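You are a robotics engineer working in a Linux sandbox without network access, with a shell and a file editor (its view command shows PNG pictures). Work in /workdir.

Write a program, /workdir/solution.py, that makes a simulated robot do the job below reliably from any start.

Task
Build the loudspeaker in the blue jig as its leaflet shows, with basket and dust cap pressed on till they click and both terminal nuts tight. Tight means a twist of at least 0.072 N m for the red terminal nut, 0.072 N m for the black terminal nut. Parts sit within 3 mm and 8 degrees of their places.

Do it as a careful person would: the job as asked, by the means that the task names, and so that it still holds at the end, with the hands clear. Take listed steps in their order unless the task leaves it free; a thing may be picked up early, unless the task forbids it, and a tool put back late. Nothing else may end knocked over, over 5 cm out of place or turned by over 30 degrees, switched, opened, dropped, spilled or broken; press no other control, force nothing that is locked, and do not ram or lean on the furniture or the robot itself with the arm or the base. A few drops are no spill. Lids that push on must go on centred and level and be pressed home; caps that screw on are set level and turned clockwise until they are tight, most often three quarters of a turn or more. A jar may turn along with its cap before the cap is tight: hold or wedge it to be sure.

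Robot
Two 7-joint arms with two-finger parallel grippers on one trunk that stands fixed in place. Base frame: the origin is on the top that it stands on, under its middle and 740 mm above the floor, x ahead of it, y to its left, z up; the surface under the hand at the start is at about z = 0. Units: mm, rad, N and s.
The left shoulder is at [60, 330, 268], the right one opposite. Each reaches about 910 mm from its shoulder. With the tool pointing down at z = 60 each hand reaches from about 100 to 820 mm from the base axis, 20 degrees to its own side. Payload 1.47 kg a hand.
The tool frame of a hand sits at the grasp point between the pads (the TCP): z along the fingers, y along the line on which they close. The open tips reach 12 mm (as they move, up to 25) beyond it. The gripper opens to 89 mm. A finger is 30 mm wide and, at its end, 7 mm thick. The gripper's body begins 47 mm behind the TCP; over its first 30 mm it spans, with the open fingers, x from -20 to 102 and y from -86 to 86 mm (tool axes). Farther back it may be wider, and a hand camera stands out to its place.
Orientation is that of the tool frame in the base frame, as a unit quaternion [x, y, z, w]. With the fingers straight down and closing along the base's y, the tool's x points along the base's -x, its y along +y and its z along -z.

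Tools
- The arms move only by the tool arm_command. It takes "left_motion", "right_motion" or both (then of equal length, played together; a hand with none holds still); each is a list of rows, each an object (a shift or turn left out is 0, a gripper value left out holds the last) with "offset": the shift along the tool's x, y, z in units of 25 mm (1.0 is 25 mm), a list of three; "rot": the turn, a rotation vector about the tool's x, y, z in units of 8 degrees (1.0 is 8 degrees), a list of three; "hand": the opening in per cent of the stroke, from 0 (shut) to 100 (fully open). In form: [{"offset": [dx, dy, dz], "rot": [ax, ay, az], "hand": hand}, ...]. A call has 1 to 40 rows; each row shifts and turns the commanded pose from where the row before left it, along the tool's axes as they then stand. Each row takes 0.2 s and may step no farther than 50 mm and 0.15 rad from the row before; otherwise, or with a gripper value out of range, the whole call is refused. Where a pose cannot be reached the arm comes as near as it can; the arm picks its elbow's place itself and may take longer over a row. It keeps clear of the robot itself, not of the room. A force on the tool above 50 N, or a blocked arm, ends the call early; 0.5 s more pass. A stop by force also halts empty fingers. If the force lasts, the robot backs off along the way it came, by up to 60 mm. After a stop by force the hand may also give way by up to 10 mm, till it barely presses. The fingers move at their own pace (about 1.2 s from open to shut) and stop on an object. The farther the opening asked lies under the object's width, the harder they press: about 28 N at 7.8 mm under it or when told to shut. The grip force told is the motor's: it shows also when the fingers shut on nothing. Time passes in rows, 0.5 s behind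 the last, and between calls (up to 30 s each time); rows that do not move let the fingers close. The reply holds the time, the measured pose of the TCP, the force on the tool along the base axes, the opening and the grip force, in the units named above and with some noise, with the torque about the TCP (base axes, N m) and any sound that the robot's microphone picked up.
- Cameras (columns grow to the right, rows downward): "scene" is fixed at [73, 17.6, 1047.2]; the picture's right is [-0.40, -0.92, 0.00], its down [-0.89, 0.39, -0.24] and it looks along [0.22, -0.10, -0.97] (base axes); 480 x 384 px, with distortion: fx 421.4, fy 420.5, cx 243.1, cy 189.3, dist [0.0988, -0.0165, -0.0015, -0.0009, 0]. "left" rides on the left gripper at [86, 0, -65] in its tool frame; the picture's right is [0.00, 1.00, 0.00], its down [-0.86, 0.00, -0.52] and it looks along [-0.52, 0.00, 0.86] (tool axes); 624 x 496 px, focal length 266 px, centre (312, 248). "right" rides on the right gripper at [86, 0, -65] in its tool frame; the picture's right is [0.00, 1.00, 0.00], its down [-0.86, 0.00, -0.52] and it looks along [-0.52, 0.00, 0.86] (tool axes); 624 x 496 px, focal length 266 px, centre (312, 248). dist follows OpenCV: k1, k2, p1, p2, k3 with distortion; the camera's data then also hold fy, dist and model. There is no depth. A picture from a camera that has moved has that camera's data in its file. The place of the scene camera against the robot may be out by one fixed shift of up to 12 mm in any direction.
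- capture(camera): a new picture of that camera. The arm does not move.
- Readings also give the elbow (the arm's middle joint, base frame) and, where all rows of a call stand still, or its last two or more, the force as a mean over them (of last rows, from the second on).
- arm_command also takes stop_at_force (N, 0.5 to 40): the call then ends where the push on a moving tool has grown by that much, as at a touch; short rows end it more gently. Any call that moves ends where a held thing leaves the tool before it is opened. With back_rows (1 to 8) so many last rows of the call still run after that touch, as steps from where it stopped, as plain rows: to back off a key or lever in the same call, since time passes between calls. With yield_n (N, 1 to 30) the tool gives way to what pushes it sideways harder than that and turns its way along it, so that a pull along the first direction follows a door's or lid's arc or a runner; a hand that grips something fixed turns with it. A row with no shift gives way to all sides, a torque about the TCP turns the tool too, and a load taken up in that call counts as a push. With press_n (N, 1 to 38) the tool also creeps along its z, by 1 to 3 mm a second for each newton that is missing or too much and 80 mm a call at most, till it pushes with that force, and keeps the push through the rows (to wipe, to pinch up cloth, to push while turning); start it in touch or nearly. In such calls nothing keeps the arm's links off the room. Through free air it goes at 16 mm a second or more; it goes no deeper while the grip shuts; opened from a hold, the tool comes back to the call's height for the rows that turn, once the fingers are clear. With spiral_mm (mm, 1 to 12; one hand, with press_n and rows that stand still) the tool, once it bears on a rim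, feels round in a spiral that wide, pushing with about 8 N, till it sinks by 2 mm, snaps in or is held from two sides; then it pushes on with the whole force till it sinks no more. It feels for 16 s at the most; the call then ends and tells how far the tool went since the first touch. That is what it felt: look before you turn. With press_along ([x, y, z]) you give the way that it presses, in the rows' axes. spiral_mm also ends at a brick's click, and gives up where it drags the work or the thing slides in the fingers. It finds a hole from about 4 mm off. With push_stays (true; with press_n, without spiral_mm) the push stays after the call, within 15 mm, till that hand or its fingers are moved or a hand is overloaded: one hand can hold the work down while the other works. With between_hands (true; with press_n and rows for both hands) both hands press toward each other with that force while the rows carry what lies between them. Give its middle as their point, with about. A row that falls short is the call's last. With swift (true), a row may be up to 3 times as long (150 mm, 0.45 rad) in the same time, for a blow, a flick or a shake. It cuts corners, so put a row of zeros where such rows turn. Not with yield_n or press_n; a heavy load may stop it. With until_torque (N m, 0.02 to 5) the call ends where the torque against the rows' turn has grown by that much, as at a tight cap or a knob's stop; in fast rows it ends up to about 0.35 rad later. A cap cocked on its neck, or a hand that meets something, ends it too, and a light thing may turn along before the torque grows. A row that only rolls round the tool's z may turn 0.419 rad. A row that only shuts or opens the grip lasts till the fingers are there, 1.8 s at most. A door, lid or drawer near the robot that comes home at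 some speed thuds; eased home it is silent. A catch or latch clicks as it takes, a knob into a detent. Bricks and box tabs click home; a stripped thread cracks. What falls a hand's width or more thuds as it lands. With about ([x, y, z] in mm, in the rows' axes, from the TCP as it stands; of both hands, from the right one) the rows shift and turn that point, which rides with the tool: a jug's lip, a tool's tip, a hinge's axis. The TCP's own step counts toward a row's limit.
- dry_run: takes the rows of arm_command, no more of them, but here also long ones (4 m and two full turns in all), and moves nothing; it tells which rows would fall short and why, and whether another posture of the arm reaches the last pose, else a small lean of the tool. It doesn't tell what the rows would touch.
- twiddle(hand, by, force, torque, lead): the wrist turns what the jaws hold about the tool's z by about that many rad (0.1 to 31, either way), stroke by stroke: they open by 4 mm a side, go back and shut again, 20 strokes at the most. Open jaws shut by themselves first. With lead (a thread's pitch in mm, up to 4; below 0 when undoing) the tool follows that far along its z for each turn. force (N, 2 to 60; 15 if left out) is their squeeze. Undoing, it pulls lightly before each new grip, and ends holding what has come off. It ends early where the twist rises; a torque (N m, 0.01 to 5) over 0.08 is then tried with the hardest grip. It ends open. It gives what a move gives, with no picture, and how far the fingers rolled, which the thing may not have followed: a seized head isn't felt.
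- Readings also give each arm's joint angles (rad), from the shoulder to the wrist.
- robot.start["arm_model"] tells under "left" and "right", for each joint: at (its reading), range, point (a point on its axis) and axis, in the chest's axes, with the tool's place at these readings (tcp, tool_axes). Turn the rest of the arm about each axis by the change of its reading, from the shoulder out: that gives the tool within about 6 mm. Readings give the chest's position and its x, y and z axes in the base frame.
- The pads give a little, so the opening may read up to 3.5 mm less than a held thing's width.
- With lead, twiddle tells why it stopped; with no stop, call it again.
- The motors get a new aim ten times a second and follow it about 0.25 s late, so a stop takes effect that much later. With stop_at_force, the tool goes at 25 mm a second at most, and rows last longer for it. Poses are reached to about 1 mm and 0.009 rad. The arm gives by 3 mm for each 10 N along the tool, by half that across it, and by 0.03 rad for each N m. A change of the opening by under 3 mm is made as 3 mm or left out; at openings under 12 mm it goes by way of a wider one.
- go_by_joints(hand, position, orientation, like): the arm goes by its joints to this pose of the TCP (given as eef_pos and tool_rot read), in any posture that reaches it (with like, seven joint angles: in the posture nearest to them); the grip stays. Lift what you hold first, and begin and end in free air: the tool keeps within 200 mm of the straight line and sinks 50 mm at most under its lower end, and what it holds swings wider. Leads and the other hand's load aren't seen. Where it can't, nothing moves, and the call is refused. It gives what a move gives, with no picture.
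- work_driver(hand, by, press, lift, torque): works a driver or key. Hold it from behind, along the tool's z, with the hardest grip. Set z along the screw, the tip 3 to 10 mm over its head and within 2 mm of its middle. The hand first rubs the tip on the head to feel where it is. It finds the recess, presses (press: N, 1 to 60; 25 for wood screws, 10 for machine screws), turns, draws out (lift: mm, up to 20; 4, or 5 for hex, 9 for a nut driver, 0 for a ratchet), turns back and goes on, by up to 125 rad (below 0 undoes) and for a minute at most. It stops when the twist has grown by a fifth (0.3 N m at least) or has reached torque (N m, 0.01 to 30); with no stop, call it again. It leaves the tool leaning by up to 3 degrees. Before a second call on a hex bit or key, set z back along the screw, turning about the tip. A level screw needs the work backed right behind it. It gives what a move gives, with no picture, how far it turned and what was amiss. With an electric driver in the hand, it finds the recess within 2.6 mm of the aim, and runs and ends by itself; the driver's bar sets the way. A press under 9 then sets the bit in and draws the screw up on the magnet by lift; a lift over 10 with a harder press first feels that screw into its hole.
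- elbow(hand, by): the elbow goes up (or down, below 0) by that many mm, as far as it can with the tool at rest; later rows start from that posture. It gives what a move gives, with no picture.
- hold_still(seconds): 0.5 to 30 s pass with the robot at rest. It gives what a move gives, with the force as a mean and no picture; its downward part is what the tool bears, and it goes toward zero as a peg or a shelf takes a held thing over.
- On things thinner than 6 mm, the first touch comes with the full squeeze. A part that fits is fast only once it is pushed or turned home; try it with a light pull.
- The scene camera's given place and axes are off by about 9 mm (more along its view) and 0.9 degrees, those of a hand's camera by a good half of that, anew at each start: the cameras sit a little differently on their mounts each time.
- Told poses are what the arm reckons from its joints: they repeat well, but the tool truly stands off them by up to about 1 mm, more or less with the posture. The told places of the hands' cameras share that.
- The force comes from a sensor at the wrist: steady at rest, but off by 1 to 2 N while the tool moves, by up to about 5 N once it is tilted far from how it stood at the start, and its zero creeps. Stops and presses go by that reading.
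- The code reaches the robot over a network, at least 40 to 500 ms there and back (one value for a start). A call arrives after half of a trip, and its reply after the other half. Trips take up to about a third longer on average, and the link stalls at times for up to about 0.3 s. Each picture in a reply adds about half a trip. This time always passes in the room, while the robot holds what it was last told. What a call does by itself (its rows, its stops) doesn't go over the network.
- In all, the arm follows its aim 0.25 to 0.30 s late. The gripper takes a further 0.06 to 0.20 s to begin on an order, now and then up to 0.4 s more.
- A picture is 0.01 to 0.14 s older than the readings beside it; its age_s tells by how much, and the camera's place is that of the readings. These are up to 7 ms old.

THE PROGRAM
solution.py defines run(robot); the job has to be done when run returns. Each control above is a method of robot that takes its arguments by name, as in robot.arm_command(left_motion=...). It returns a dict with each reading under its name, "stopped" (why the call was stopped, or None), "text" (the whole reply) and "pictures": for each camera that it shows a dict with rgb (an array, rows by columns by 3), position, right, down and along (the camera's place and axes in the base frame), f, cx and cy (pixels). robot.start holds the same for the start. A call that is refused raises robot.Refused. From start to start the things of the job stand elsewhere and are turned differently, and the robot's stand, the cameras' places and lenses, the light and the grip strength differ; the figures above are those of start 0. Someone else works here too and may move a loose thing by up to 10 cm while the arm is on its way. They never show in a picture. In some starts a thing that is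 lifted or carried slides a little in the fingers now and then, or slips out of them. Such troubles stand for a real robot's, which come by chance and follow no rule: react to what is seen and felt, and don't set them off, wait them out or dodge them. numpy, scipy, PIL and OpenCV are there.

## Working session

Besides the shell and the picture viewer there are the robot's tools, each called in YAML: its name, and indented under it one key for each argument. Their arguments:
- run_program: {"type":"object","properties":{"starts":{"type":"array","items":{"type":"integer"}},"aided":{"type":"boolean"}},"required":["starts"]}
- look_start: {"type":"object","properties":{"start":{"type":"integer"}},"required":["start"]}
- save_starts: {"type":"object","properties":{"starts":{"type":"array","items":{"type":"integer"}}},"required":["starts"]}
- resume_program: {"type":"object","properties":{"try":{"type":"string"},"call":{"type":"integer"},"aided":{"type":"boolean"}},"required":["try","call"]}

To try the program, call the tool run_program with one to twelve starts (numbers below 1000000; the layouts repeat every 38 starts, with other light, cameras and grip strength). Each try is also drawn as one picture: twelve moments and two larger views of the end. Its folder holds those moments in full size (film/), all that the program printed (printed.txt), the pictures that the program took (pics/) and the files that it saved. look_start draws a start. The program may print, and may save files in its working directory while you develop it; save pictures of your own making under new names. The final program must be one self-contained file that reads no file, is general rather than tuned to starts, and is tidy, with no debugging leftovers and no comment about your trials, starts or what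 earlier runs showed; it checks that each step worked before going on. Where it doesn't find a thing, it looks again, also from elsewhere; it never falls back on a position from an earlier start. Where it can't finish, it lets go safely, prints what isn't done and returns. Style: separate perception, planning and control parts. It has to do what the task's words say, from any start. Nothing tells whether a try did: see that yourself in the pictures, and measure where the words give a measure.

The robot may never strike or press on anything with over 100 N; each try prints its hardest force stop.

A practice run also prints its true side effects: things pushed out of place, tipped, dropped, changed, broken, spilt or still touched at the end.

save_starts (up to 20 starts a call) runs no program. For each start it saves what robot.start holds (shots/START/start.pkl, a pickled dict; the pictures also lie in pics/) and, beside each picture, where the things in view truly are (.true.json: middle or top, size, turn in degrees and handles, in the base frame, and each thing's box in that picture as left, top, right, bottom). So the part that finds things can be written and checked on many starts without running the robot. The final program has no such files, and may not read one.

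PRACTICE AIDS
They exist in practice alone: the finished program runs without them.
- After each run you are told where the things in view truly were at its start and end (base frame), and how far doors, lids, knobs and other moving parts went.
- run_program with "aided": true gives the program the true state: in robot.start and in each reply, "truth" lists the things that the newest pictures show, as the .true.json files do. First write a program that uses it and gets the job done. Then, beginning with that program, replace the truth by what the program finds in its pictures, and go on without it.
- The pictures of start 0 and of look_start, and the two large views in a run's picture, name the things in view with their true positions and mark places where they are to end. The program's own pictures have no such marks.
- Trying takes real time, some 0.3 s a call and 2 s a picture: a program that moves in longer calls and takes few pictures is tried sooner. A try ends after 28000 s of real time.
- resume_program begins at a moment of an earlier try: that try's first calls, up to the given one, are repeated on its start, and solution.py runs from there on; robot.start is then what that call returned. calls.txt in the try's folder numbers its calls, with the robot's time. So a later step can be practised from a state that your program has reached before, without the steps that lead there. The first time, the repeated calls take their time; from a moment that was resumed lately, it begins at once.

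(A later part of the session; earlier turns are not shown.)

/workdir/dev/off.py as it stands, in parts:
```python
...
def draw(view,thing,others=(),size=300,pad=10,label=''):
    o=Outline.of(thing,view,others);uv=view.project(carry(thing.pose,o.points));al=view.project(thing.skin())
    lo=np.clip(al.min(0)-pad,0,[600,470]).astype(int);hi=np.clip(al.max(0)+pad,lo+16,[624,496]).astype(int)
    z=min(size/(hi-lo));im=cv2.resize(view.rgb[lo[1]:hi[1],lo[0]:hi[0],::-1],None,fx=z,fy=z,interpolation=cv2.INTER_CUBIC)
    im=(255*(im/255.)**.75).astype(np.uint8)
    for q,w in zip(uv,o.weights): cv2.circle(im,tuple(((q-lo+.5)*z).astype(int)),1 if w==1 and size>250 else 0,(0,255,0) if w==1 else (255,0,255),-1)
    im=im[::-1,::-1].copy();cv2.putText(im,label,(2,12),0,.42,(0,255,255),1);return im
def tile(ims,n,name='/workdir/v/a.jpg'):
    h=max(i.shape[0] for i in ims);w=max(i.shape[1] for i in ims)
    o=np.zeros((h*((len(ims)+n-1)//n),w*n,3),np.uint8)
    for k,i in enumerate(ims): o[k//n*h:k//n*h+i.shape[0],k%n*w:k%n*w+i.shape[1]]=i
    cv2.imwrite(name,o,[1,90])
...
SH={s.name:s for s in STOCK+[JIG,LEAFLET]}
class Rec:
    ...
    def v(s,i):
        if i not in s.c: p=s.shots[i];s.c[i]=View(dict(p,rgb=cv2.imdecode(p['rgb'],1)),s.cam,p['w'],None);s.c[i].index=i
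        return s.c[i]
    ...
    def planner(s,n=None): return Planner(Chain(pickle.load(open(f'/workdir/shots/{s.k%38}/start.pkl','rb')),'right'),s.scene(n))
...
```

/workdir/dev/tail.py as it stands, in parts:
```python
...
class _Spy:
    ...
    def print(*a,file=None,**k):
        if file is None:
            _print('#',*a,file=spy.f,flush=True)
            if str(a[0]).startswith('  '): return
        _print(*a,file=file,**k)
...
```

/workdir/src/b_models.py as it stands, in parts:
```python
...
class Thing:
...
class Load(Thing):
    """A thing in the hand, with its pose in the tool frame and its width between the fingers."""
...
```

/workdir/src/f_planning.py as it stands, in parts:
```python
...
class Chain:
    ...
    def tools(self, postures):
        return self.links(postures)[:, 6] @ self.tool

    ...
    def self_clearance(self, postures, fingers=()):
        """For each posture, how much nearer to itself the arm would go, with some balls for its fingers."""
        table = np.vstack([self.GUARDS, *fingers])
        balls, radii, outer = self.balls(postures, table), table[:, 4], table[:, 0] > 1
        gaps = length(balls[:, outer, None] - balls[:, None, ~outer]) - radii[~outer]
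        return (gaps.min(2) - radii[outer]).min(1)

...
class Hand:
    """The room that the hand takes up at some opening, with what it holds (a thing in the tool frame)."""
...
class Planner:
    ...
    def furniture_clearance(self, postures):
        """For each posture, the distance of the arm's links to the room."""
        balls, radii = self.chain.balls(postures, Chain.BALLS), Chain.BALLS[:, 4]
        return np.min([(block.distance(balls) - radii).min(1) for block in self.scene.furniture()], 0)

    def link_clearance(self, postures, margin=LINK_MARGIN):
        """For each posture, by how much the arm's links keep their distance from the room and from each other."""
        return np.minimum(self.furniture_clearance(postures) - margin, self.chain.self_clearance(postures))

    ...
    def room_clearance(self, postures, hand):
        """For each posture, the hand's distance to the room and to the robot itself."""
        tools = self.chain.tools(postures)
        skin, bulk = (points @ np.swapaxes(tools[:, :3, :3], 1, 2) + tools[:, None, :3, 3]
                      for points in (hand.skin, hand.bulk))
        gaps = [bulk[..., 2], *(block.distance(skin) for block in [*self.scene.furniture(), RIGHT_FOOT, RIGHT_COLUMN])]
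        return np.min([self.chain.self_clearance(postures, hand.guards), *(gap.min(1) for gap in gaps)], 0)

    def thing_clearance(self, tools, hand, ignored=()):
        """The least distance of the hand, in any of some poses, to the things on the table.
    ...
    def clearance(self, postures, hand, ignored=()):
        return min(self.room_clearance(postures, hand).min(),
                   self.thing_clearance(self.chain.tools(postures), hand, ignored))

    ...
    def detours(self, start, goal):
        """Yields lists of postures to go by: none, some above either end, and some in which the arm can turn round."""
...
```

```bash
cd /workdir; grep -n "NUTS\b\|COLLARS =\|FACES_ALIKE\|REVERSIBLE\|WHEELS" src/b_models.py; grep -n -A3 "^NUTS\|^COLLARS\|^TOP_PLATE" src/b_models.py; grep -n -A22 "^def plausibility\|^def is_other_way_up" src/d_finding.py src/c_vision.py | cut -d- -f3- ; ./pr 063_start249 190 | awk '/--- red nut/{p=1} p' | sed -n 60,95p
cat > /tmp/t2.py <<'E'
exec(open('/workdir/dev/off.py').read())
R=Rec('063_start249')
ims=[draw(R.v(i),Thing(SH[name],pose),[],200,14,f'{i} {tag}') for tag,name,pose,vs,m,o in R.notes if name=='red nut' and tag in('locate','grip') for i in vs[:1]]
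print(len(ims));tile(ims[:32],8)
E
python /tmp/t2.py
```

```text
187:COLLARS = {paint: collar(paint) for paint in STUDS}
188:NUTS = {paint: nut(paint) for paint in STUDS}
257:REVERSIBLE = (COPPER_RING, MAGNET, GASKET, *COLLARS.values())
258:FACES_ALIKE = (*REVERSIBLE, TOP_PLATE)
259:WHEELS = (COPPER_RING, MAGNET, *COLLARS.values(), *NUTS.values())
176:TOP_PLATE = Shape('top plate', [Lathe('brass', [
177-    (11.6, 0), (14.3, 0), (15.6, 1.4), (15.6, 3), (27, 3), (27, 8), (14.5, 8), (14.5, 11), (12.5, 11), (11.6, 10)])])
178-BASKET = Shape('basket', [
179-    Lathe('steel', [(15, 0), (32.5, 0), (32.5, 14), (31, 14), (29.6, 12.8), (29.6, 12), (23.3, 12), (23.3, 3),
--
187:COLLARS = {paint: collar(paint) for paint in STUDS}
188:NUTS = {paint: nut(paint) for paint in STUDS}
189-SPIDER = Shape('spider', [Lathe('amber', [(11.5, 0), (28.8, 0), (28.8, 1.6), (14, 2), (14, 7.8), (11.5, 7.8)])])
190-CONE = Shape('cone', [
191-    Lathe('black', [(10.4, 24.5), (44, 44), (56, 44), (56, 45.3), (50.5, 45.3), (48.5, 48), (45.5, 48),
src/d_finding.py:157:def plausibility(thing, match, views, others):
    """Weighs a match by the thing's creases and by its height over the table, which tell its two faces apart."""
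    creases = [outline.support(thing.pose, Outline.CREASE_WEIGHT) for outline in outlines_of(thing, views, others)]
    return 2 * match + 0.6 * sum(creases) / max(len(creases), 1) - 0.1 * abs(min(thing.lowest, 3))


src/d_finding.py:163:def is_other_way_up(thing, view):
    """Whether a close view speaks for a thing being turned over."""
    thing = refine(thing, [view], (), 3, 3, 6, (10, 7, 5, 4, 3, 2, 1.5))[0]
    as_it_is, turned = (plausibility(*refine(guess, [view], (), 0, 1, 2), [view], ())
                        for guess in (thing, thing.turned_over()))
    print('  face', round(tilt_of(thing.pose)), round(as_it_is, 2), round(turned, 2)); NOTE('face', thing, [view])  # DEV
    return turned > as_it_is + 0.05


def sliding(held, view):
    """Fits a held thing to a view. Gives it, and how far it has moved across the line of sight."""
    level, support = refine(held, [view], (), 0, 0.1, 0, (2, 1.5, 1.5))
    fitted = best_of([(held, GOOD_MATCH), (level, support + 0.08),
                      refine(held, [view], (), 6, 3, 4, (8, 5, 3, 2, 1.5, 1.5)),
                      refine(held, [view], (), 12, 3, 4, (4, 3, 2, 1.5))])[0]
    return fitted, np.median(length(np.cross(fitted.skin() - held.skin(), unit(held.skin() - view.eye))))


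def cone_candidates(chart, scene):
    """The cone is top-heavy, so it may stand or lie tipped."""
    inside, outside = (np.vstack([radius * toward(np.arange(0.0, 360, 15)) + 45 * UP for radius in radii])
                       for radii in ((35, 46, 53), (59, 66)))
    blots = cv2.GaussianBlur(chart.painted('black', 38), (0, 0), 18, borderType=cv2.BORDER_CONSTANT)
either way [180 -1.15 1] [0 -2.11 0.98]
locate red nut [0 0 -0.6] [307.9 -35.4 10.8] 1.0
down red nut lean 50 20.5 20.8 False [-0.2 -0.1 0 0 -0.1 0.2]
grip [-0.2 -0.1 -0.3] 0.8
load 20.4 [0.8 -0.1 -1.2 1.1 0.8 -0.6] 0.4
aside [412 -88 30.] 88 [0.2 0 -1.4 0 0 -0.1]
found red nut [363 -75 -1.] 0 0.96
either way [0 -1.67 1] [180 -0.51 1]
locate red nut [-0.1 -0.1 11.5 180 0 0] [363.2 -75.1 11.5] 1.0
either way [180 -0.7 1] [0 -1.85 1]
locate red nut [-0.1 0 -0.2] [363.1 -75.1 11.3] 1.0
down red nut lean 50 20.5 20.8 False [0 -0.1 0.5]
grip [-0.1 0.1 -0.1] 0.73
load 20.8 [0.1 0 -0.2 0.5 0 0.5] 0.1
aside [306 13 30.] 88 [0.3 0 -0.8 0 0 -0.2]
found red nut [307 -39 -1.] 0 0.91
either way [0 -1.63 0.99] [180 -0.33 0.99]
locate red nut [-0.3 0 11.7 180 0 0] [306.6 -38.9 11.7] 0.99
either way [180 -0.85 0.99] [0 -1.97 1]
locate red nut [0.2 0 -0.5] [306.7 -39 11.1] 0.99
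down red nut lean 50 20.5 20.4 False [-0.6 -0.1 0 -0.2 -0.1 0]
grip [-0.1 -0.1 -0.2] 0.74
load 20.4 [0.5 -0.1 -0.5 0.4 0 0.4] 0.1
aside [413 -58 30.] 88 [0.2 -0.1 -0.8 0 0.2 0.1]
found red nut [354 -62 -1.] 0 0.93
either way [0 -1.66 0.94] [180 -0.75 0.99]
locate red nut [-0.2 -0.1 11.3 180 0 0] [353.7 -62.2 11.3] 0.99
either way [180 -1.11 0.99] [0 -2.19 1]
locate red nut [0.1 0.1 -0.4] [353.8 -62.1 10.9] 0.99
down red nut lean 50 20.5 20.8 False [-0.7 -0.1 0.1 0.1 0.1 -0.1]
grip [-0.5 0.1 -0.6] 0.74
load 20.4 [-0.1 0 -0.8 -0.4 0.2 0.8] 0.7
aside [300 36 30.] 88 [-0.4 0 -0.7 0 0 0.1]
found red nut [313 -12 -1.] 0 0.99
either way [0 -1.89 1] [180 -0.74 0.99]
locate red nut [-0.3 0.2 11.3 180 0 0] [312.3 -11.6 11.3] 0.99
145
```

View /workdir/v/a.jpg

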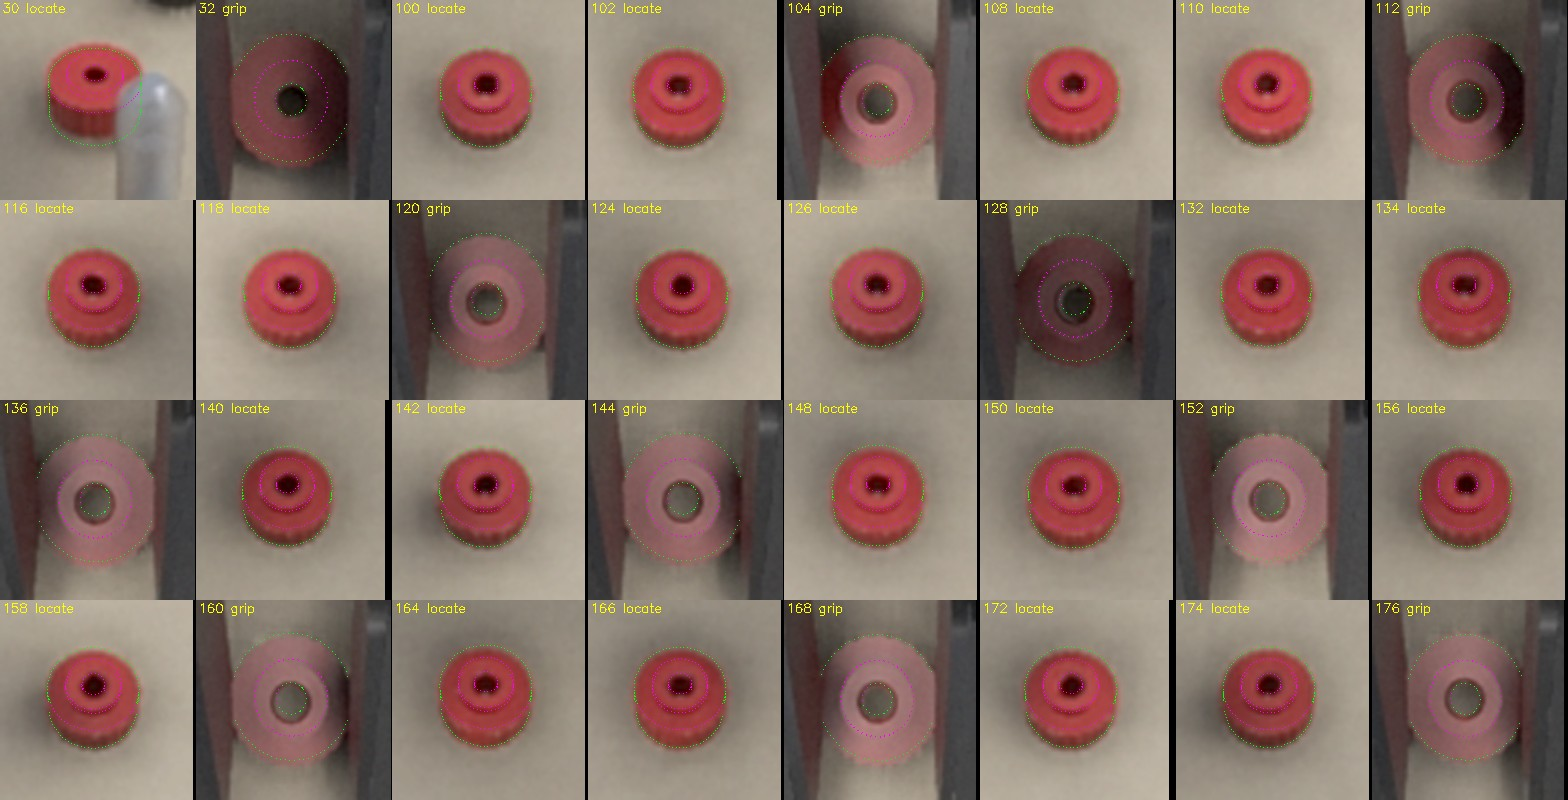

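```bash
cd /workdir; cat > /tmp/t1.py <<'E'
exec(open('/workdir/dev/off.py').read())
R=Rec('063_start258');n=882
st=R.states[n];P=R.planner(n);sc=P.scene
load=Load(SH[st['load'][0]],st['load'][1],22);sc.load=load;q=st['q']
g=np.array([1.02,0.09,0.,2.17,-0.17,0.93,-1.23]);h=Hand(29,load)
print('goal',P.link_clearance(g[None]),P.room_clearance(g[None],h),P.clearance(g[None],h))
print('start',P.link_clearance(q[None]),P.room_clearance(q[None],h),P.clearance(q[None],h))
D=list(P.detours(q,g))
for s in list(D[1])+list(D[2])[::2]:
    s=np.array(s);o=[]
    for e in (q,g):
        sw=np.linspace(e,s,20);o+=[P.furniture_clearance(sw).min(),P.chain.self_clearance(sw).min(),P.room_clearance(sw,h).min(),P.thing_clearance(P.chain.tools(sw),h)]
    print(s,P.chain.tools(s[None])[0,:3,3].round(),np.round(o))
E
time python /tmp/t1.py
```

```text
goal [98.4] [99.63] 47.398944293364885
start [24.46] [25.5] 25.502954115563625
[-1.37 -0.28  1.17  2.29  0.16  0.94 -1.84] [ 478. -417.  186.] [ -3. 108.   4.  20.  33. 108.  20.  42.]
[-1.21 -0.32  0.98  2.19  0.15  1.1  -1.85] [ 478. -417.  241.] [-12. 131.   9.  32.  34. 131.  26.  44.]
[-1.17 -0.34  0.89  2.    0.14  1.33 -1.87] [ 478. -417.  321.] [-26. 164.  11.  47.  36. 164.  26.  47.]
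[-0.89 -0.36  0.81  2.43  0.16  0.95 -1.74] [ 440. -370.  186.] [13. 99.  2. 11. 62. 99. 49. 36.]
[-0.81 -0.41  0.7   2.33  0.14  1.12 -1.75] [ 440. -370.  241.] [  7. 123.   6.  24.  58. 123.  70.  41.]
[-0.02 -0.34 -0.    2.12 -0.14  1.35 -1.53] [ 440. -370.  321.] [  4. 193.  12.  47.  30. 188.  73.  44.]
[-0.19 -0.59  0.48  2.65  0.15  1.06 -1.39] [ 350. -260.  186.] [ 4. 83.  3.  2. 46. 83. 83. 31.]
[-0.2  -0.65  0.44  2.52  0.13  1.24 -1.42] [ 350. -260.  241.] [ -2. 106.   5.  10.  42. 106. 100.  38.]
[-0.26 -0.67  0.43  2.3   0.13  1.47 -1.47] [ 350. -260.  321.] [ -4. 142.   7.  26.  41. 142. 100.  44.]
[ 1.02  0.04  0.    2.12 -0.16  1.03 -1.25] [322.  46. 184.] [ 34. 193. -17.  15. 108. 188. 100.  47.]
[ 1.03 -0.01 -0.    2.02 -0.15  1.18 -1.27] [322.  46. 239.] [ 34. 193. -13.  29. 103. 188. 100.  47.]
[ 1.03 -0.04 -0.    1.82 -0.14  1.4  -1.3 ] [322.  46. 319.] [ 34. 193. -11.  59.  96. 188. 100.  47.]
[ 0.88 -0.19 -0.    2.38 -0.17  0.98 -1.38] [330. -46. 184.] [ 34. 158.  -9.  -9.  56. 158. 100.  34.]
[ 0.89 -0.25 -0.    2.27 -0.15  1.15 -1.4 ] [330. -46. 239.] [ 34. 173.  -8.  11.  42. 173. 100.  45.]
[ 0.89 -0.28 -0.    2.07 -0.14  1.38 -1.43] [330. -46. 319.] [ 34. 193.  -6.  41.  35. 188. 100.  47.]
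[-0.13 -0.67  0.43  2.73  0.17  0.97 -2.22] [ 350. -260.  184.] [-4. 72.  2. -2. 39. 72. 72. 34.]
[-0.15 -0.73  0.4   2.61  0.15  1.15 -2.24] [ 350. -260.  239.] [-11.  95.   4.   6.  34.  95.  95.  40.]
[-0.22 -0.75  0.39  2.38  0.15  1.38 -2.29] [ 350. -260.  319.] [-12. 131.   6.  22.  34. 131. 100.  45.]
[ 1.58  0.29 -1.76  2.34  0.2   0.84 -1.85] [ 478. -417.  151.] [ 34. 193.  26. 100.  34. 188. -20.  15.]
[ 1.02  0.29 -1.76  2.34  0.2   0.84 -1.85] [ 368. -626.  151.] [-159.  193. -186.  100. -159.  188. -186.   23.]
[ 0.    0.29 -1.76  2.34  0.2   0.84 -1.85] [ -31. -748.  151.] [-312.  193. -321.  100. -317.  188. -322.   28.]
[ 1.58  0.09  0.    2.17 -0.17  0.93 -1.85] [ 81. 128. 149.] [ -6. 188. -14. -11.  -7. 188. -12.  47.]
[ 1.02  0.09  0.    2.17 -0.17  0.93 -1.85] [322.  46. 149.] [ 34. 188. -19.  -5. 108. 188. 100.  47.]
[ 0.    0.09  0.    2.17 -0.17  0.93 -1.85] [ 518. -356.  149.] [ 30. 188. -22.  33.  30. 188. -29.  39.]
[ 1.58 -0.4   0.    2.75  0.    0.9  -1.85] [ 57. -49. 119.] [ 31.  97. -14. -24.  31.  97. -20.  42.]
[ 1.02 -0.4   0.    2.75  0.    0.9  -1.85] [207. -90. 119.] [ 10.  97.  -2. -24.  10.  97.  62. -24.]
[ 0.   -0.4   0.    2.75  0.    0.9  -1.85] [ 341. -330.  119.] [  1.  97.  15. -20.  27.  97.  71.  10.]
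[ 1.58 -1.1   0.    2.6   0.    1.65 -1.85] [  58. -157.  302.] [-135.   98.    6.  -19. -135.   98.   40.   47.]
[ 1.02 -1.1   0.    2.6   0.    1.65 -1.85] [ 151. -183.  302.] [-136.   98.    6.   -1. -136.   98.   59.   47.]
[ 0.   -1.1   0.    2.6   0.    1.65 -1.85] [ 233. -330.  302.] [-61.  98.  21.   7. -13.  98.  59.  42.]
[ 1.58 -0.9   0.    1.6   0.    2.4  -1.85] [  60. -279.  560.] [-95. 193.   5.  69. -95. 188.  59.  47.]
[ 1.02 -0.9   0.    1.6   0.    2.4  -1.85] [  87. -287.  560.] [-102.  193.    5.   61. -102.  188.  100.   47.]
[ 0.   -0.9   0.    1.6   0.    2.4  -1.85] [ 111. -330.  560.] [-56. 193.  19. 100.  -1. 188. 100.  47.]
[ 1.58 -0.3   0.    0.6   0.    0.6  -1.85] [  59. -193. 1127.] [ 34. 193. -28. 100.  41. 188. -65.  47.]
[ 1.02 -0.3   0.    0.6   0.    0.6  -1.85] [ 132. -214. 1127.] [ 23. 193. -61. 100.  23. 188.  -7.  47.]
[ 0.   -0.3   0.    0.6   0.    0.6  -1.85] [ 197. -330. 1127.] [  6. 193. -93. 100.  28. 188.  28.  47.]
real	0m3.477s
user	0m3.591s
sys	0m0.059s
```

```bash
cd /workdir; for f in $(grep -l "fingers missed" runs/*/log.txt); do r=$(basename $(dirname $f)); n=$(grep -n -m1 "fingers missed" $f | cut -d: -f1); echo == $r; head -$n $f | grep -E "^[0-9]+ arm_command" | grep -E "until_torque|'hand': " | tail -3 | sed -E "s/\"right joints allow[^\"]*\",? ?//; s/'right_motion': //; s/\[[-0-9., ]*\] (\[[^0-9-].*|\[\])$/\1/" | cut -c1-260; done; grep -l "no longer sits" runs/*/log.txt
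```

```text
== 025_start51
367 arm_command {(1, {'hand': 30.934})} -> 670.3 [308.4, -117.9, 109.2] [-0.5, -0.6, 0.5] [0.08, -0.07, -0.01] 27.5 0.0 []
377 arm_command {(1, {'hand': 30.934})} -> 685.8 [319.6, -134.1, 173.0] [-0.9, -0.3, 0.6] [0.05, -0.14, -0.01] 27.5 0.0 []
380 arm_command {(1, {'hand': 0.0})} -> 691.6 [307.8, -117.0, 108.1] [-0.7, -0.7, 0.7] [0.09, -0.1, -0.01] 11.7 28.4 []
== 031_start84
482 arm_command {(1, {'hand': 28.121})} -> 888.8 [304.0, -253.6, 108.6] [-0.6, -0.5, 0.0] [0.07, -0.09, 0.01] 24.3 0.1 []
484 arm_command {(1, {'hand': 30.934})} -> 890.7 [304.7, -252.8, 122.6] [-0.6, -0.4, -0.1] [0.06, -0.08, 0.0] 27.7 0.0 []
487 arm_command {(1, {'hand': 0.0})} -> 899.2 [304.8, -252.9, 111.5] [-0.3, -0.7, 0.8] [0.07, -0.06, 0.0] 0.0 22.1 ['stopped in row 1 (right hand): the held thing left the tool; the commanded pose is now the measured one']
== 034_start101
479 arm_command {(1, {'hand': 28.121})} -> 868.1 [306.7, -452.2, 108.4] [0.5, 0.0, -0.5] [0.01, 0.05, -0.01] 24.3 0.0 ['head pan, tilt: [-0.606, 0.974]']
481 arm_command {(1, {'hand': 30.934})} -> 870.5 [306.3, -452.3, 122.1] [0.2, 0.1, -0.6] [-0.01, 0.03, -0.01] 27.7 0.0 ['head pan, tilt: [-0.606, 0.974]']
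484 arm_command {(1, {'hand': 0.0})} -> 878.7 [306.4, -452.7, 111.7] [-0.3, -0.1, 0.6] [0.0, 0.05, -0.01] 0.0 22.9 ['head pan, tilt: [-0.606, 0.974]', 'stopped in row 1 (right hand): the held thing left the tool; the commanded pose is now the measured one']
== 038_start103
347 arm_command {(1, {'hand': 28.121})} -> 705.8 [307.2, -116.4, 109.5] [-0.2, -0.1, -0.7] [0.1, 0.01, 0.02] 37.7 23.9 ['head pan, tilt: [-0.265, 1.073]']
349 arm_command {(1, {'hand': 30.934})} -> 708.3 [307.4, -116.2, 124.3] [0.0, -0.1, -2.4] [0.1, 0.03, 0.01] 37.7 23.9 ['head pan, tilt: [-0.265, 1.073]']
352 arm_command {(1, {'hand': 0.0})} -> 717.2 [307.5, -116.5, 110.1] [-0.1, 0.1, -2.6] [0.1, -0.13, 0.02] 37.7 25.2 ['head pan, tilt: [-0.265, 1.073]']
== 038_start104
306 arm_command {(1, {'hand': 28.121})} -> 499.7 [305.9, -115.7, 111.0] [-0.7, 0.3, -0.5] [-0.03, -0.08, 0.0] 24.8 0.1 ['stops so far: 1, the hardest at 50 N']
308 arm_command {(1, {'hand': 30.934})} -> 501.9 [305.8, -115.7, 125.0] [-0.7, 0.2, -0.7] [-0.01, -0.08, -0.01] 28.1 0.0 ['stops so far: 1, the hardest at 50 N']
311 arm_command {(1, {'hand': 0.0})} -> 506.4 [307.2, -116.7, 109.8] [-0.7, 0.1, -0.5] [0.0, -0.09, 0.0] 0.0 22.9 ['stops so far: 1, the hardest at 50 N']
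== 063_start258
684 arm_command {(1, {'hand': 30.934})} -> 1330.6 [205.8, -153.4, 118.8] [0.1, 0.1, -0.3] [-0.03, 0.02, 0.01] 28.1 0.1 ['head pan, tilt: [-0.358, 1.105]', 'stops so far: 1']
687 arm_command {(1, {'hand': 0.0})} -> 1339.5 [206.0, -153.5, 107.3] [-0.1, 0.0, 0.6] [-0.04, 0.01, 0.01] 0.0 22.6 ['head pan, tilt: [-0.358, 1.105]', 'stops so far: 1', 'stopped in row 1 (right hand): the held thing left the tool; the commanded pose is now t
688 arm_command {(1, {'hand': 23.06})} -> 1341.1 [205.8, -153.5, 107.5] [-1.3, -0.1, 1.9] [-0.06, -0.03, 0.0] 21.2 0.1 ['head pan, tilt: [-0.358, 1.105]', 'stops so far: 1']
runs/042_start104/log.txt
runs/049_start129/log.txt
runs/062_start220/log.txt
```

```bash
cd /workdir; for r in 049_start129 042_start104; do n=$(grep -m1 -E "until_torque.*(hardest|left the tool)" runs/$r/log.txt | cut -d' ' -f1); echo == $r $n; ./lg $r $((n-2)) $((n+3)) 300 | grep -v '^#'; done; echo == 031; ./lg 031_start84 487 493 200; echo == 034; ./lg 034_start101 484 490 200; ./pr 034_start101 120 | grep -A8 -m1 "fingers missed"
```

```text
== 049_start129 406
404 ac {(1,{[0.0,-0.0,0.66],}),'stop_at_force': 5.0} -> 708.5 [308.2,-417.8,109.9] [0.2,-0.3,0.0] [0.03,0.05,0.03] 28.1 0.1 []
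405 ac {(1,{'hand': 0.0})} -> 709.8 [308.3,-417.7,110.0] [0.3,-0.2,0.4] [0.05,0.06,0.01] 20.9 27.7 []
406 ac {(30,{'rot': [0.0,0.0,1.125],[0.0,0.0,0.001]}),'until_torque': 0.06} -> 714.9 [307.8,-416.8,108.8] [0.7,-0.7,0.1] [-0.01,0.18,0.01] 20.3 28.2 ['stops so far: 1,the hardest at 50 N','stopped in row 23: the force on the tool passed its limit at 50 N (the readings are from after the stop)']
407 ac {(1,{'hand': 28.121})} -> 716.0 [307.9,-416.8,109.8] [0.4,-0.3,0.4] [0.03,0.08,0.02] 24.5 0.1 ['stops so far: 1,the hardest at 50 N']
408 ac {(1,{[-0.001,0.004,-0.56],})} -> 716.9 [307.7,-417.4,123.6] [0.4,-0.3,0.4] [0.03,0.07,0.02] 24.5 0.0 ['stops so far: 1,the hardest at 50 N']
409 ac {(1,{'hand': 30.934})} -> 718.3 [307.7,-417.5,123.5] [0.5,-0.2,0.3] [0.01,0.08,0.02] 27.5 0.1 ['stops so far: 1,the hardest at 50 N']
== 042_start104
1 gj {'hand': 'left','position': [470.0,480.0,400.0],} -> 3.7 [437.8,-407.9,336.0] [0.0,-0.1,0.1] [0.01,0.0,0.0] 88.8 0.1 []
2 ac {(1,{'hand': 100.0})} -> 4.6 [437.8,-408.0,336.0] [0.1,0.1,0.0] [-0.01,0.01,0.0] 88.8 0.0 []
3 gj {'position': [460.46,-273.71,279.68],} -> 7.1 [460.7,-273.5,279.1] [0.0,0.3,0.0] [-0.02,0.0,0.0] 88.8 0.0 []
== 031
487 ac {(1,{'hand': 0.0})} -> 899.2 [304.8,-252.9,111.5] [-0.3,-0.7,0.8] [0.07,-0.06,0.0] 0.0 22.1 ['stopped in row 1: the held thing left the tool']
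# Trouble: the fingers missed the black nut.
488 ac {(1,{'hand': 5.624})} -> 900.4 [304.8,-253.3,112.0] [-1.7,-1.1,1.9] [0.05,-0.08,0.0] 3.4 0.0 []
489 ac {(2,{[-0.005,-0.005,-0.372],})} -> 901.5 [304.3,-253.0,130.1] [-0.7,-0.6,0.2] [0.1,-0.1,0.0] 4.2 0.1 []
490 ac {(1,{[0.0,0.0,0.0],})} -> 902.5 [304.4,-253.0,129.9] [-0.5,-0.7,-0.1] [0.1,-0.06,0.0] 4.2 0.1 []
#   --- black nut 902.5 490
493 gj {'position': [291.28,-262.21,167.36],} -> 906.7 [291.4,-261.6,167.6] [-0.7,-0.6,-0.3] [0.08,-0.1,0.0] 4.2 0.0 []
== 034
484 ac {(1,{'hand': 0.0})} -> 878.7 [306.4,-452.7,111.7] [-0.3,-0.1,0.6] [0.0,0.05,-0.01] 0.0 22.9 ['stopped in row 1: the held thing left the tool']
# Trouble: the fingers missed the black nut.
485 ac {(1,{'hand': 5.624})} -> 879.8 [306.5,-452.6,112.2] [-0.7,-0.3,1.7] [-0.03,0.06,-0.03] 3.4 0.1 []
486 ac {(1,{[0.004,0.012,-0.583],})} -> 880.7 [306.3,-452.8,126.3] [0.3,0.1,-0.4] [-0.02,0.05,-0.02] 4.2 0.0 []
487 ac {(1,{[0.0,0.0,0.0],})} -> 881.6 [306.5,-452.2,126.6] [0.4,0.4,-0.6] [-0.05,0.06,-0.01] 4.2 0.0 []
#   --- black nut 881.6 487
490 gj {'position': [298.06,-456.08,176.58],} -> 885.5 [297.8,-456.5,176.5] [0.4,0.1,-0.6] [-0.01,0.04,-0.01] 4.2 0.1 []
Trouble: the fingers missed the black nut.
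--- black nut 881.6 487
basket [1.8 -0.5 28.7 -0.4 -1.5 -0.6] 0.75
built black nut [-1.8 -0.2 1.9 -0.7 1.1 0] 0.86 False
built black nut [-1.8 -0.1 -0.1 -0.6 1.2 0] 0.87 True
stroke 270 [-0.7 -0.9 1 -0.1 -0.2 89.7] [-0.9 0.1 1] -0.02 False 
stroke 270 [-0.5 -0.3 2 0 -0.3 89.9] [-1.2 0 2.1] 0.0 False 
stroke 270 [-0.4 -0.2 0.7 0 0 89.9] [0.2 0 -0.8] -0.03 False 
stroke 270 [-0.1 -0.3 0 0.2 0 90] [0.6 0.3 -0.7] 0.0 False 
```

```bash
cd /workdir; cat > /tmp/t3.py <<'E'
import glob,re,numpy as np
np.set_printoptions(suppress=True,linewidth=170,precision=1)
for d in sorted(glob.glob('/workdir/runs/0[3-6]*_start*')):
    try: L=open(d+'/log.txt').read().split('\n')
    except: continue
    step=None;B={}
    for l in L:
        m=re.match(r'#\s+--- (.*?) \d',l)
        if m: step=m.group(1)
        m=re.match(r'#\s+basket \[(.*)\] ',l)
        if m: B.setdefault(step,[]).append(np.array(m.group(1).split(),float))
    if 'black nut' in B and 'black collar' in B:
        a=B['black collar'][0];b=B['black nut'][-1];c=B.get('spider',[b*np.nan])[-1];e=B.get('gasket segment',[b*np.nan])[0]
        if np.hypot(*b[3:5])>0.75 or np.hypot(*(b-a)[:2])>1.3 or np.hypot(*b[:2])>1.6: print(d.split('/')[-1],a[[0,1,3,4]],b,c[[0,1,3,4]],e[[0,1,3,4]])
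        else: print('.',end='')
E
python /tmp/t3.py
```

```text
031_start83 [1.1 0.4 0.2 0. ] [ 1.6 -0.1 28.2  0.1 -0.  -0.5] [ 1.9 -0.2  0.  -0.1] [nan nan nan nan]
031_start84 [-1.3 -1.  -0.1  0. ] [ 1.  -1.4 28.   0.   0.1 -1.4] [ 0.6 -1.6  0.   0.3] [nan nan nan nan]
031_start85 [-0.2 -0.4  0.1  0. ] [ 0.8 -1.3 28.   0.   0.2 -1.4] [ 0.8 -1.4 -0.1  0.2] [-0.5 -0.6  0.3  0.1]
031_start86 [ 0.3  0.3 -0.2 -0.1] [-0.6 -1.5 28.1  0.1  0.1 -1.2] [-0.4 -1.5 -0.   0. ] [-0.2 -1.4  0.1  0.1]
031_start87 [1.2 0.6 0.  0. ] [ 0.2 -1.5 28.3  0.  -0.  -1.4] [ 0.2 -1.6 -0.2 -0.1] [ 0.5 -1.6 -0.2 -0.2]
031_start90 [ 1.4 -0.2  0.   0.1] [ 0.3 -1.6 27.8  0.1  0.1 -0.6] [ 0.5 -1.5  0.1 -0. ] [ 1.1 -0.8  0.3  0.1]
.034_start100 [0.3 0.7 0.4 0.2] [-0.4 -1.7 28.2  0.2  0.1 -1.7] [-0.2 -1.8  0.1  0.1] [nan nan nan nan]
034_start101 [ 1.4 -0.1  0.1 -0. ] [ 0.5 -1.7 28.1  0.1 -0.  -1.6] [ 0.6 -1.6  0.  -0.1] [ 0.6 -1.3  0.1 -0. ]
034_start83 [-0.2  0.5 -0.  -0. ] [-0.4 -1.4 28.2  0.2  0.  -1.8] [-0.4 -1.4  0.   0.1] [ 0.3 -1.2  0.3 -0.2]
034_start92 [ 1.   0.1  0.3 -0. ] [ 1.3 -1.2 28.5  0.2 -0.  -1.5] [ 1.5 -1.1  0.   0.1] [ 0.9 -1.2  0.1 -0.3]
034_start93 [0.8 1.1 0.1 0. ] [ 1.  -0.9 28.4 -0.1 -0.  -1.1] [ 1.1 -0.8 -0.  -0.2] [ 1.2 -0.7  0.2 -0.3]
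034_start94 [ 1.5  0.2  0.1 -0.1] [-0.3 -1.6 28.2  0.1 -0.1 -1.6] [ 0.  -1.  -0.1  0.1] [ 0.2 -0.5  0.5 -0.1]
.034_start97 [0.8 1.1 0.2 0.1] [ 0.4 -1.1 28.4  0.1 -0.1 -1.4] [ 0.5 -1.  -0.  -0.1] [ 0.7 -0.8  0.   0. ]
034_start99 [ 1.2  0.6  0.1 -0. ] [-0.8 -1.2 28.3  0.2  0.1 -1.5] [-0.5 -1.6 -0.1  0. ] [-0.5 -1.   0.3 -0.1]
038_start100 [0.8 0.  0.  0. ] [-0.5 -1.3 28.2  0.2  0.1 -1.5] [-0.4 -1.4 -0.1  0.1] [nan nan nan nan]
.038_start105 [ 1.1 -0.  -0.   0.2] [ 0.6 -1.5 28.5 -0.1 -0.  -1.5] [ 0.7 -1.4 -0.1 -0.2] [ 0.7 -1.5  0.2 -0.3]
038_start106 [ 0.5  1.4  0.1 -0.1] [-0.  -1.8 28.  -0.  -0.1 -1.7] [ 0.  -1.8 -0.   0.1] [ 0.3 -1.   0.1 -0.2]
038_start83 [-0.9 -0.4  0.  -0.1] [-1.5 -1.3 28.6 -0.   0.2 -1.8] [-1.1 -1.5 -0.  -0. ] [-1.5 -0.4  0.1 -0.1]
038_start92 [ 0.2 -0.4  0.1 -0. ] [ 0.9 -1.6 28.2 -0.  -0.1 -1.7] [ 1.1 -1.6  0.   0.2] [ 0.3  1.  -0.5  0.1]
042_start107 [ 1.3 -1.   0.2 -0.6] [ 1.3 -1.2 29.  -0.2 -0.4 -1.4] [ 1.4 -0.9  0.2  0.3] [ 1.1 -1.2  0.  -0.1]
042_start108 [ 0.7  0.4 -0.4  0.2] [-0.2 -0.9 27.8  0.1  0.4 -0.6] [ 0.2 -1.  -0.4 -0. ] [-0.6  1.1 -0.5  0.4]
042_start109 [ 0.5  1.2 -0.1 -0. ] [ 0.4 -1.6 28.3  0.  -0.  -1.8] [ 0.3 -1.6  0.1 -0.1] [ 0.6 -1.2  0.1  0.1]
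042_start110 [ 1.6  0.1 -0.1 -0.2] [ 0.5 -1.7 28.6 -0.  -0.  -1.6] [ 0.4 -1.7 -0.1  0.2] [ 0.9 -0.2 -0.2 -0.3]
042_start111 [-0.3 -1.7  0.1  0.2] [ 0.7 -2.  28.2 -0.   0.  -1.9] [ 0.8 -1.7  0.2 -0.2] [ 0.8 -0.7  0.1  0. ]
042_start112 [ 0.1  0.4  0.1 -0.1] [-0.5 -1.8 28.2  0.2  0.1 -2. ] [-0.  -1.7  0.1 -0. ] [-0.2  1.6  0.7  0.1]
042_start113 [ 0.9  0.4 -0.1 -0. ] [-0.3 -1.9 28.   0.1  0.1 -1.9] [-0.5 -1.9  0.1 -0.2] [ 0.3 -1.6 -0.1 -0.2]
042_start92 [-0.3  0.4  0.   0.2] [-0.4 -1.2 28.5  0.2  0.1 -1.5] [-0.3 -1.3 -0.1  0.1] [-0.1 -1.   0.2  0.1]
042_start98 [ 1.2 -0.4 -0.2  0. ] [ 0.6 -1.5 28.2 -0.1 -0.2 -1. ] [ 0.3 -1.1 -0.1 -0.1] [nan nan nan nan]
046_start114 [ 1.4  0.1  0.  -0.1] [ 0.5 -1.3 28.2  0.   0.  -1.5] [ 0.6 -1.4 -0.3 -0.1] [ 0.8 -1.3 -0.1 -0.3]
046_start115 [ 0.5 -0.6 -0.   0.1] [ 0.4  0.5 28.4  0.1 -1.1  0.6] [ 0.1  0.6 -0.   0.3] [ 0.3  0.7 -0.   0.2]
046_start116 [ 1.1  0.2 -0.   0. ] [ 0.3 -1.7 28.3 -0.1 -0.1 -1.8] [ 0.4 -1.3 -0.   0.1] [ 1.1 -1.  -0.2  0.1]
.046_start118 [ 1.2  0.7 -0.1  0. ] [-0.7 -1.4 28.3  0.   0.2 -1.6] [-0.3 -1.5  0.1  0.1] [-0.5 -1.3 -0.2  0.4]
046_start119 [ 1.   0.   0.1 -0.2] [ 0.1 -1.6 28.4 -0.1 -0.  -1.5] [ 0.1 -1.8 -0.2 -0.2] [nan nan nan nan]
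046_start120 [ 1.2 -0.1 -0.2  0.1] [-0.5 -1.6 28.3  0.   0.1 -1.9] [-0.3 -1.5 -0.1 -0.1] [-0.  -1.8 -0.1 -0.1]
.046_start122 [ 1.3  0.5  0.  -0. ] [-0.2 -1.6 28.5  0.1  0.1 -0.8] [ 0.  -1.5  0.2  0.1] [ 0.4 -1.5  0.5 -0.2]
046_start123 [ 1.5 -0.3  0.2  0.2] [ 0.  -1.6 27.6  0.3  0.2 -1.8] [ 0.2 -1.8  0.1  0. ] [ 0.2 -1.5  0.3  0.1]
046_start125 [ 1.6  0.7 -0.1 -0.1] [ 0.8 -1.6 28.4 -0.1 -0.2 -1.9] [ 0.3 -1.7  0.1  0.2] [ 1.1 -1.5 -0.1 -0.4]
049_start126 [ 1.2  1.2  0.1 -0.3] [ 0.7 -1.3 28.2  0.2  0.  -1.5] [ 1.  -1.5  0.1 -0.1] [ 0.4  1.5  0.4 -0.1]
049_start127 [ 0.9  0.4  0.1 -0. ] [ 0.7 -1.  28.2 -0.1 -0.1 -1.2] [ 0.5 -0.9 -0.1 -0.2] [ 0.8 -0.8  0.1 -0.2]
049_start128 [ 0.1  0.7 -0.3  0.2] [-0.2 -1.  28.5  0.   0.  -0.7] [-0.3 -1.1 -0.2 -0.1] [-0.3 -1.1 -0.   0.4]
049_start130 [ 0.3  0.1 -0.4  0.3] [-0.2 -1.4 28.6  0.   0.2 -1.1] [-0.2 -1.4  0.1  0.3] [ 0.5 -0.8 -0.1  0.3]
.049_start132 [ 0.9  0.3 -0.1  0. ] [ 0.  -1.7 28.3  0.  -0.  -1.5] [ 0.1 -1.5  0.  -0.2] [ 0.1 -1.5  0.1  0.1]
049_start133 [0.6 0.4 0.  0. ] [-0.5 -1.5 28.3  0.1  0.  -1.6] [-0.2 -1.4 -0.1 -0.2] [-0.4 -1.5 -0.2 -0.1]
049_start162 [ 0.7 -0.6 -0.1  0.1] [-0.3 -1.7 27.9  0.   0.  -1.7] [ 0.1 -1.8  0.   0. ] [-0.5 -0.3 -0.2 -0.4]
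061_start137 [0.8 0.3 0.  0.1] [ 0.7 -1.3 28.   0.2  0.1 -1.5] [ 1.3 -0.5 -0.   0.1] [ 1.3 -0.3 -0.  -0.3]
061_start141 [ 0.8  0.9 -0.1 -0.1] [ 1.  -1.4 28.4  0.   0.1 -1.5] [ 1.3 -1.4  0.  -0.1] [ 1.  -0.9  0.4 -0.2]
062_start205 [ 0.7  0.4  0.  -0. ] [ 0.6 -1.1 28.3  0.   0.1 -1.2] [ 0.7 -0.7 -0.   0. ] [ 0.7 -0.9 -0.4  0.3]
062_start210 [ 1.3  0.4 -0.1  0. ] [ 1.  -1.5 28.2  0.  -0.1 -1.6] [ 0.9 -1.6  0.1  0.1] [ 1.2 -1.3  0.2 -0. ]
062_start212 [-1.  -0.5 -0.1 -0.1] [ 0.7 -0.3 28.1 -0.2 -0.4 -0.6] [ 1.4 -0.3  0.1  0. ] [ 1.9  0.   0.4 -0.5]
062_start214 [ 0.3  0.7  0.1 -0.1] [ 0.8 -0.7 28.6 -0.1 -0.3 -1.2] [ 0.8 -1.  -0.3 -0.3] [ 1.1 -0.8 -0.2 -0.4]
062_start215 [ 0.8  0.7 -0.2  0.4] [-0.8 -0.9 28.2  0.2  0.3 -0.3] [-0.2 -0.8  0.1 -0.1] [-0.5 -0.5  0.1  0.4]
062_start216 [ 1.2  0.5 -0.2 -0.1] [ 0.7  0.1 28.8  0.1 -0.9  0.1] [ 0.9  0.2  0.1 -0. ] [-0.2  1.1  0.1 -0.2]
.062_start219 [0.5 0.5 0.2 0.3] [-0.4 -1.4 27.9  0.1  0.1 -0.6] [ 0.  -1.2 -0.2 -0.2] [-0.  -1.2 -0.5  0.2]
....063_start258 [ 0.2  0.9 -0.1  0.1] [ 1.3  0.1 28.8  0.2 -1.7 -1. ] [nan nan nan nan] [nan nan nan nan]
063_start260 [ 1.1  0.5  0.1 -0.2] [ 0.4 -1.6 28.1  0.   0.1 -1.6] [ 0.4 -1.5  0.  -0. ] [ 0.7 -1.4 -0.2 -0.3]
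.....
```

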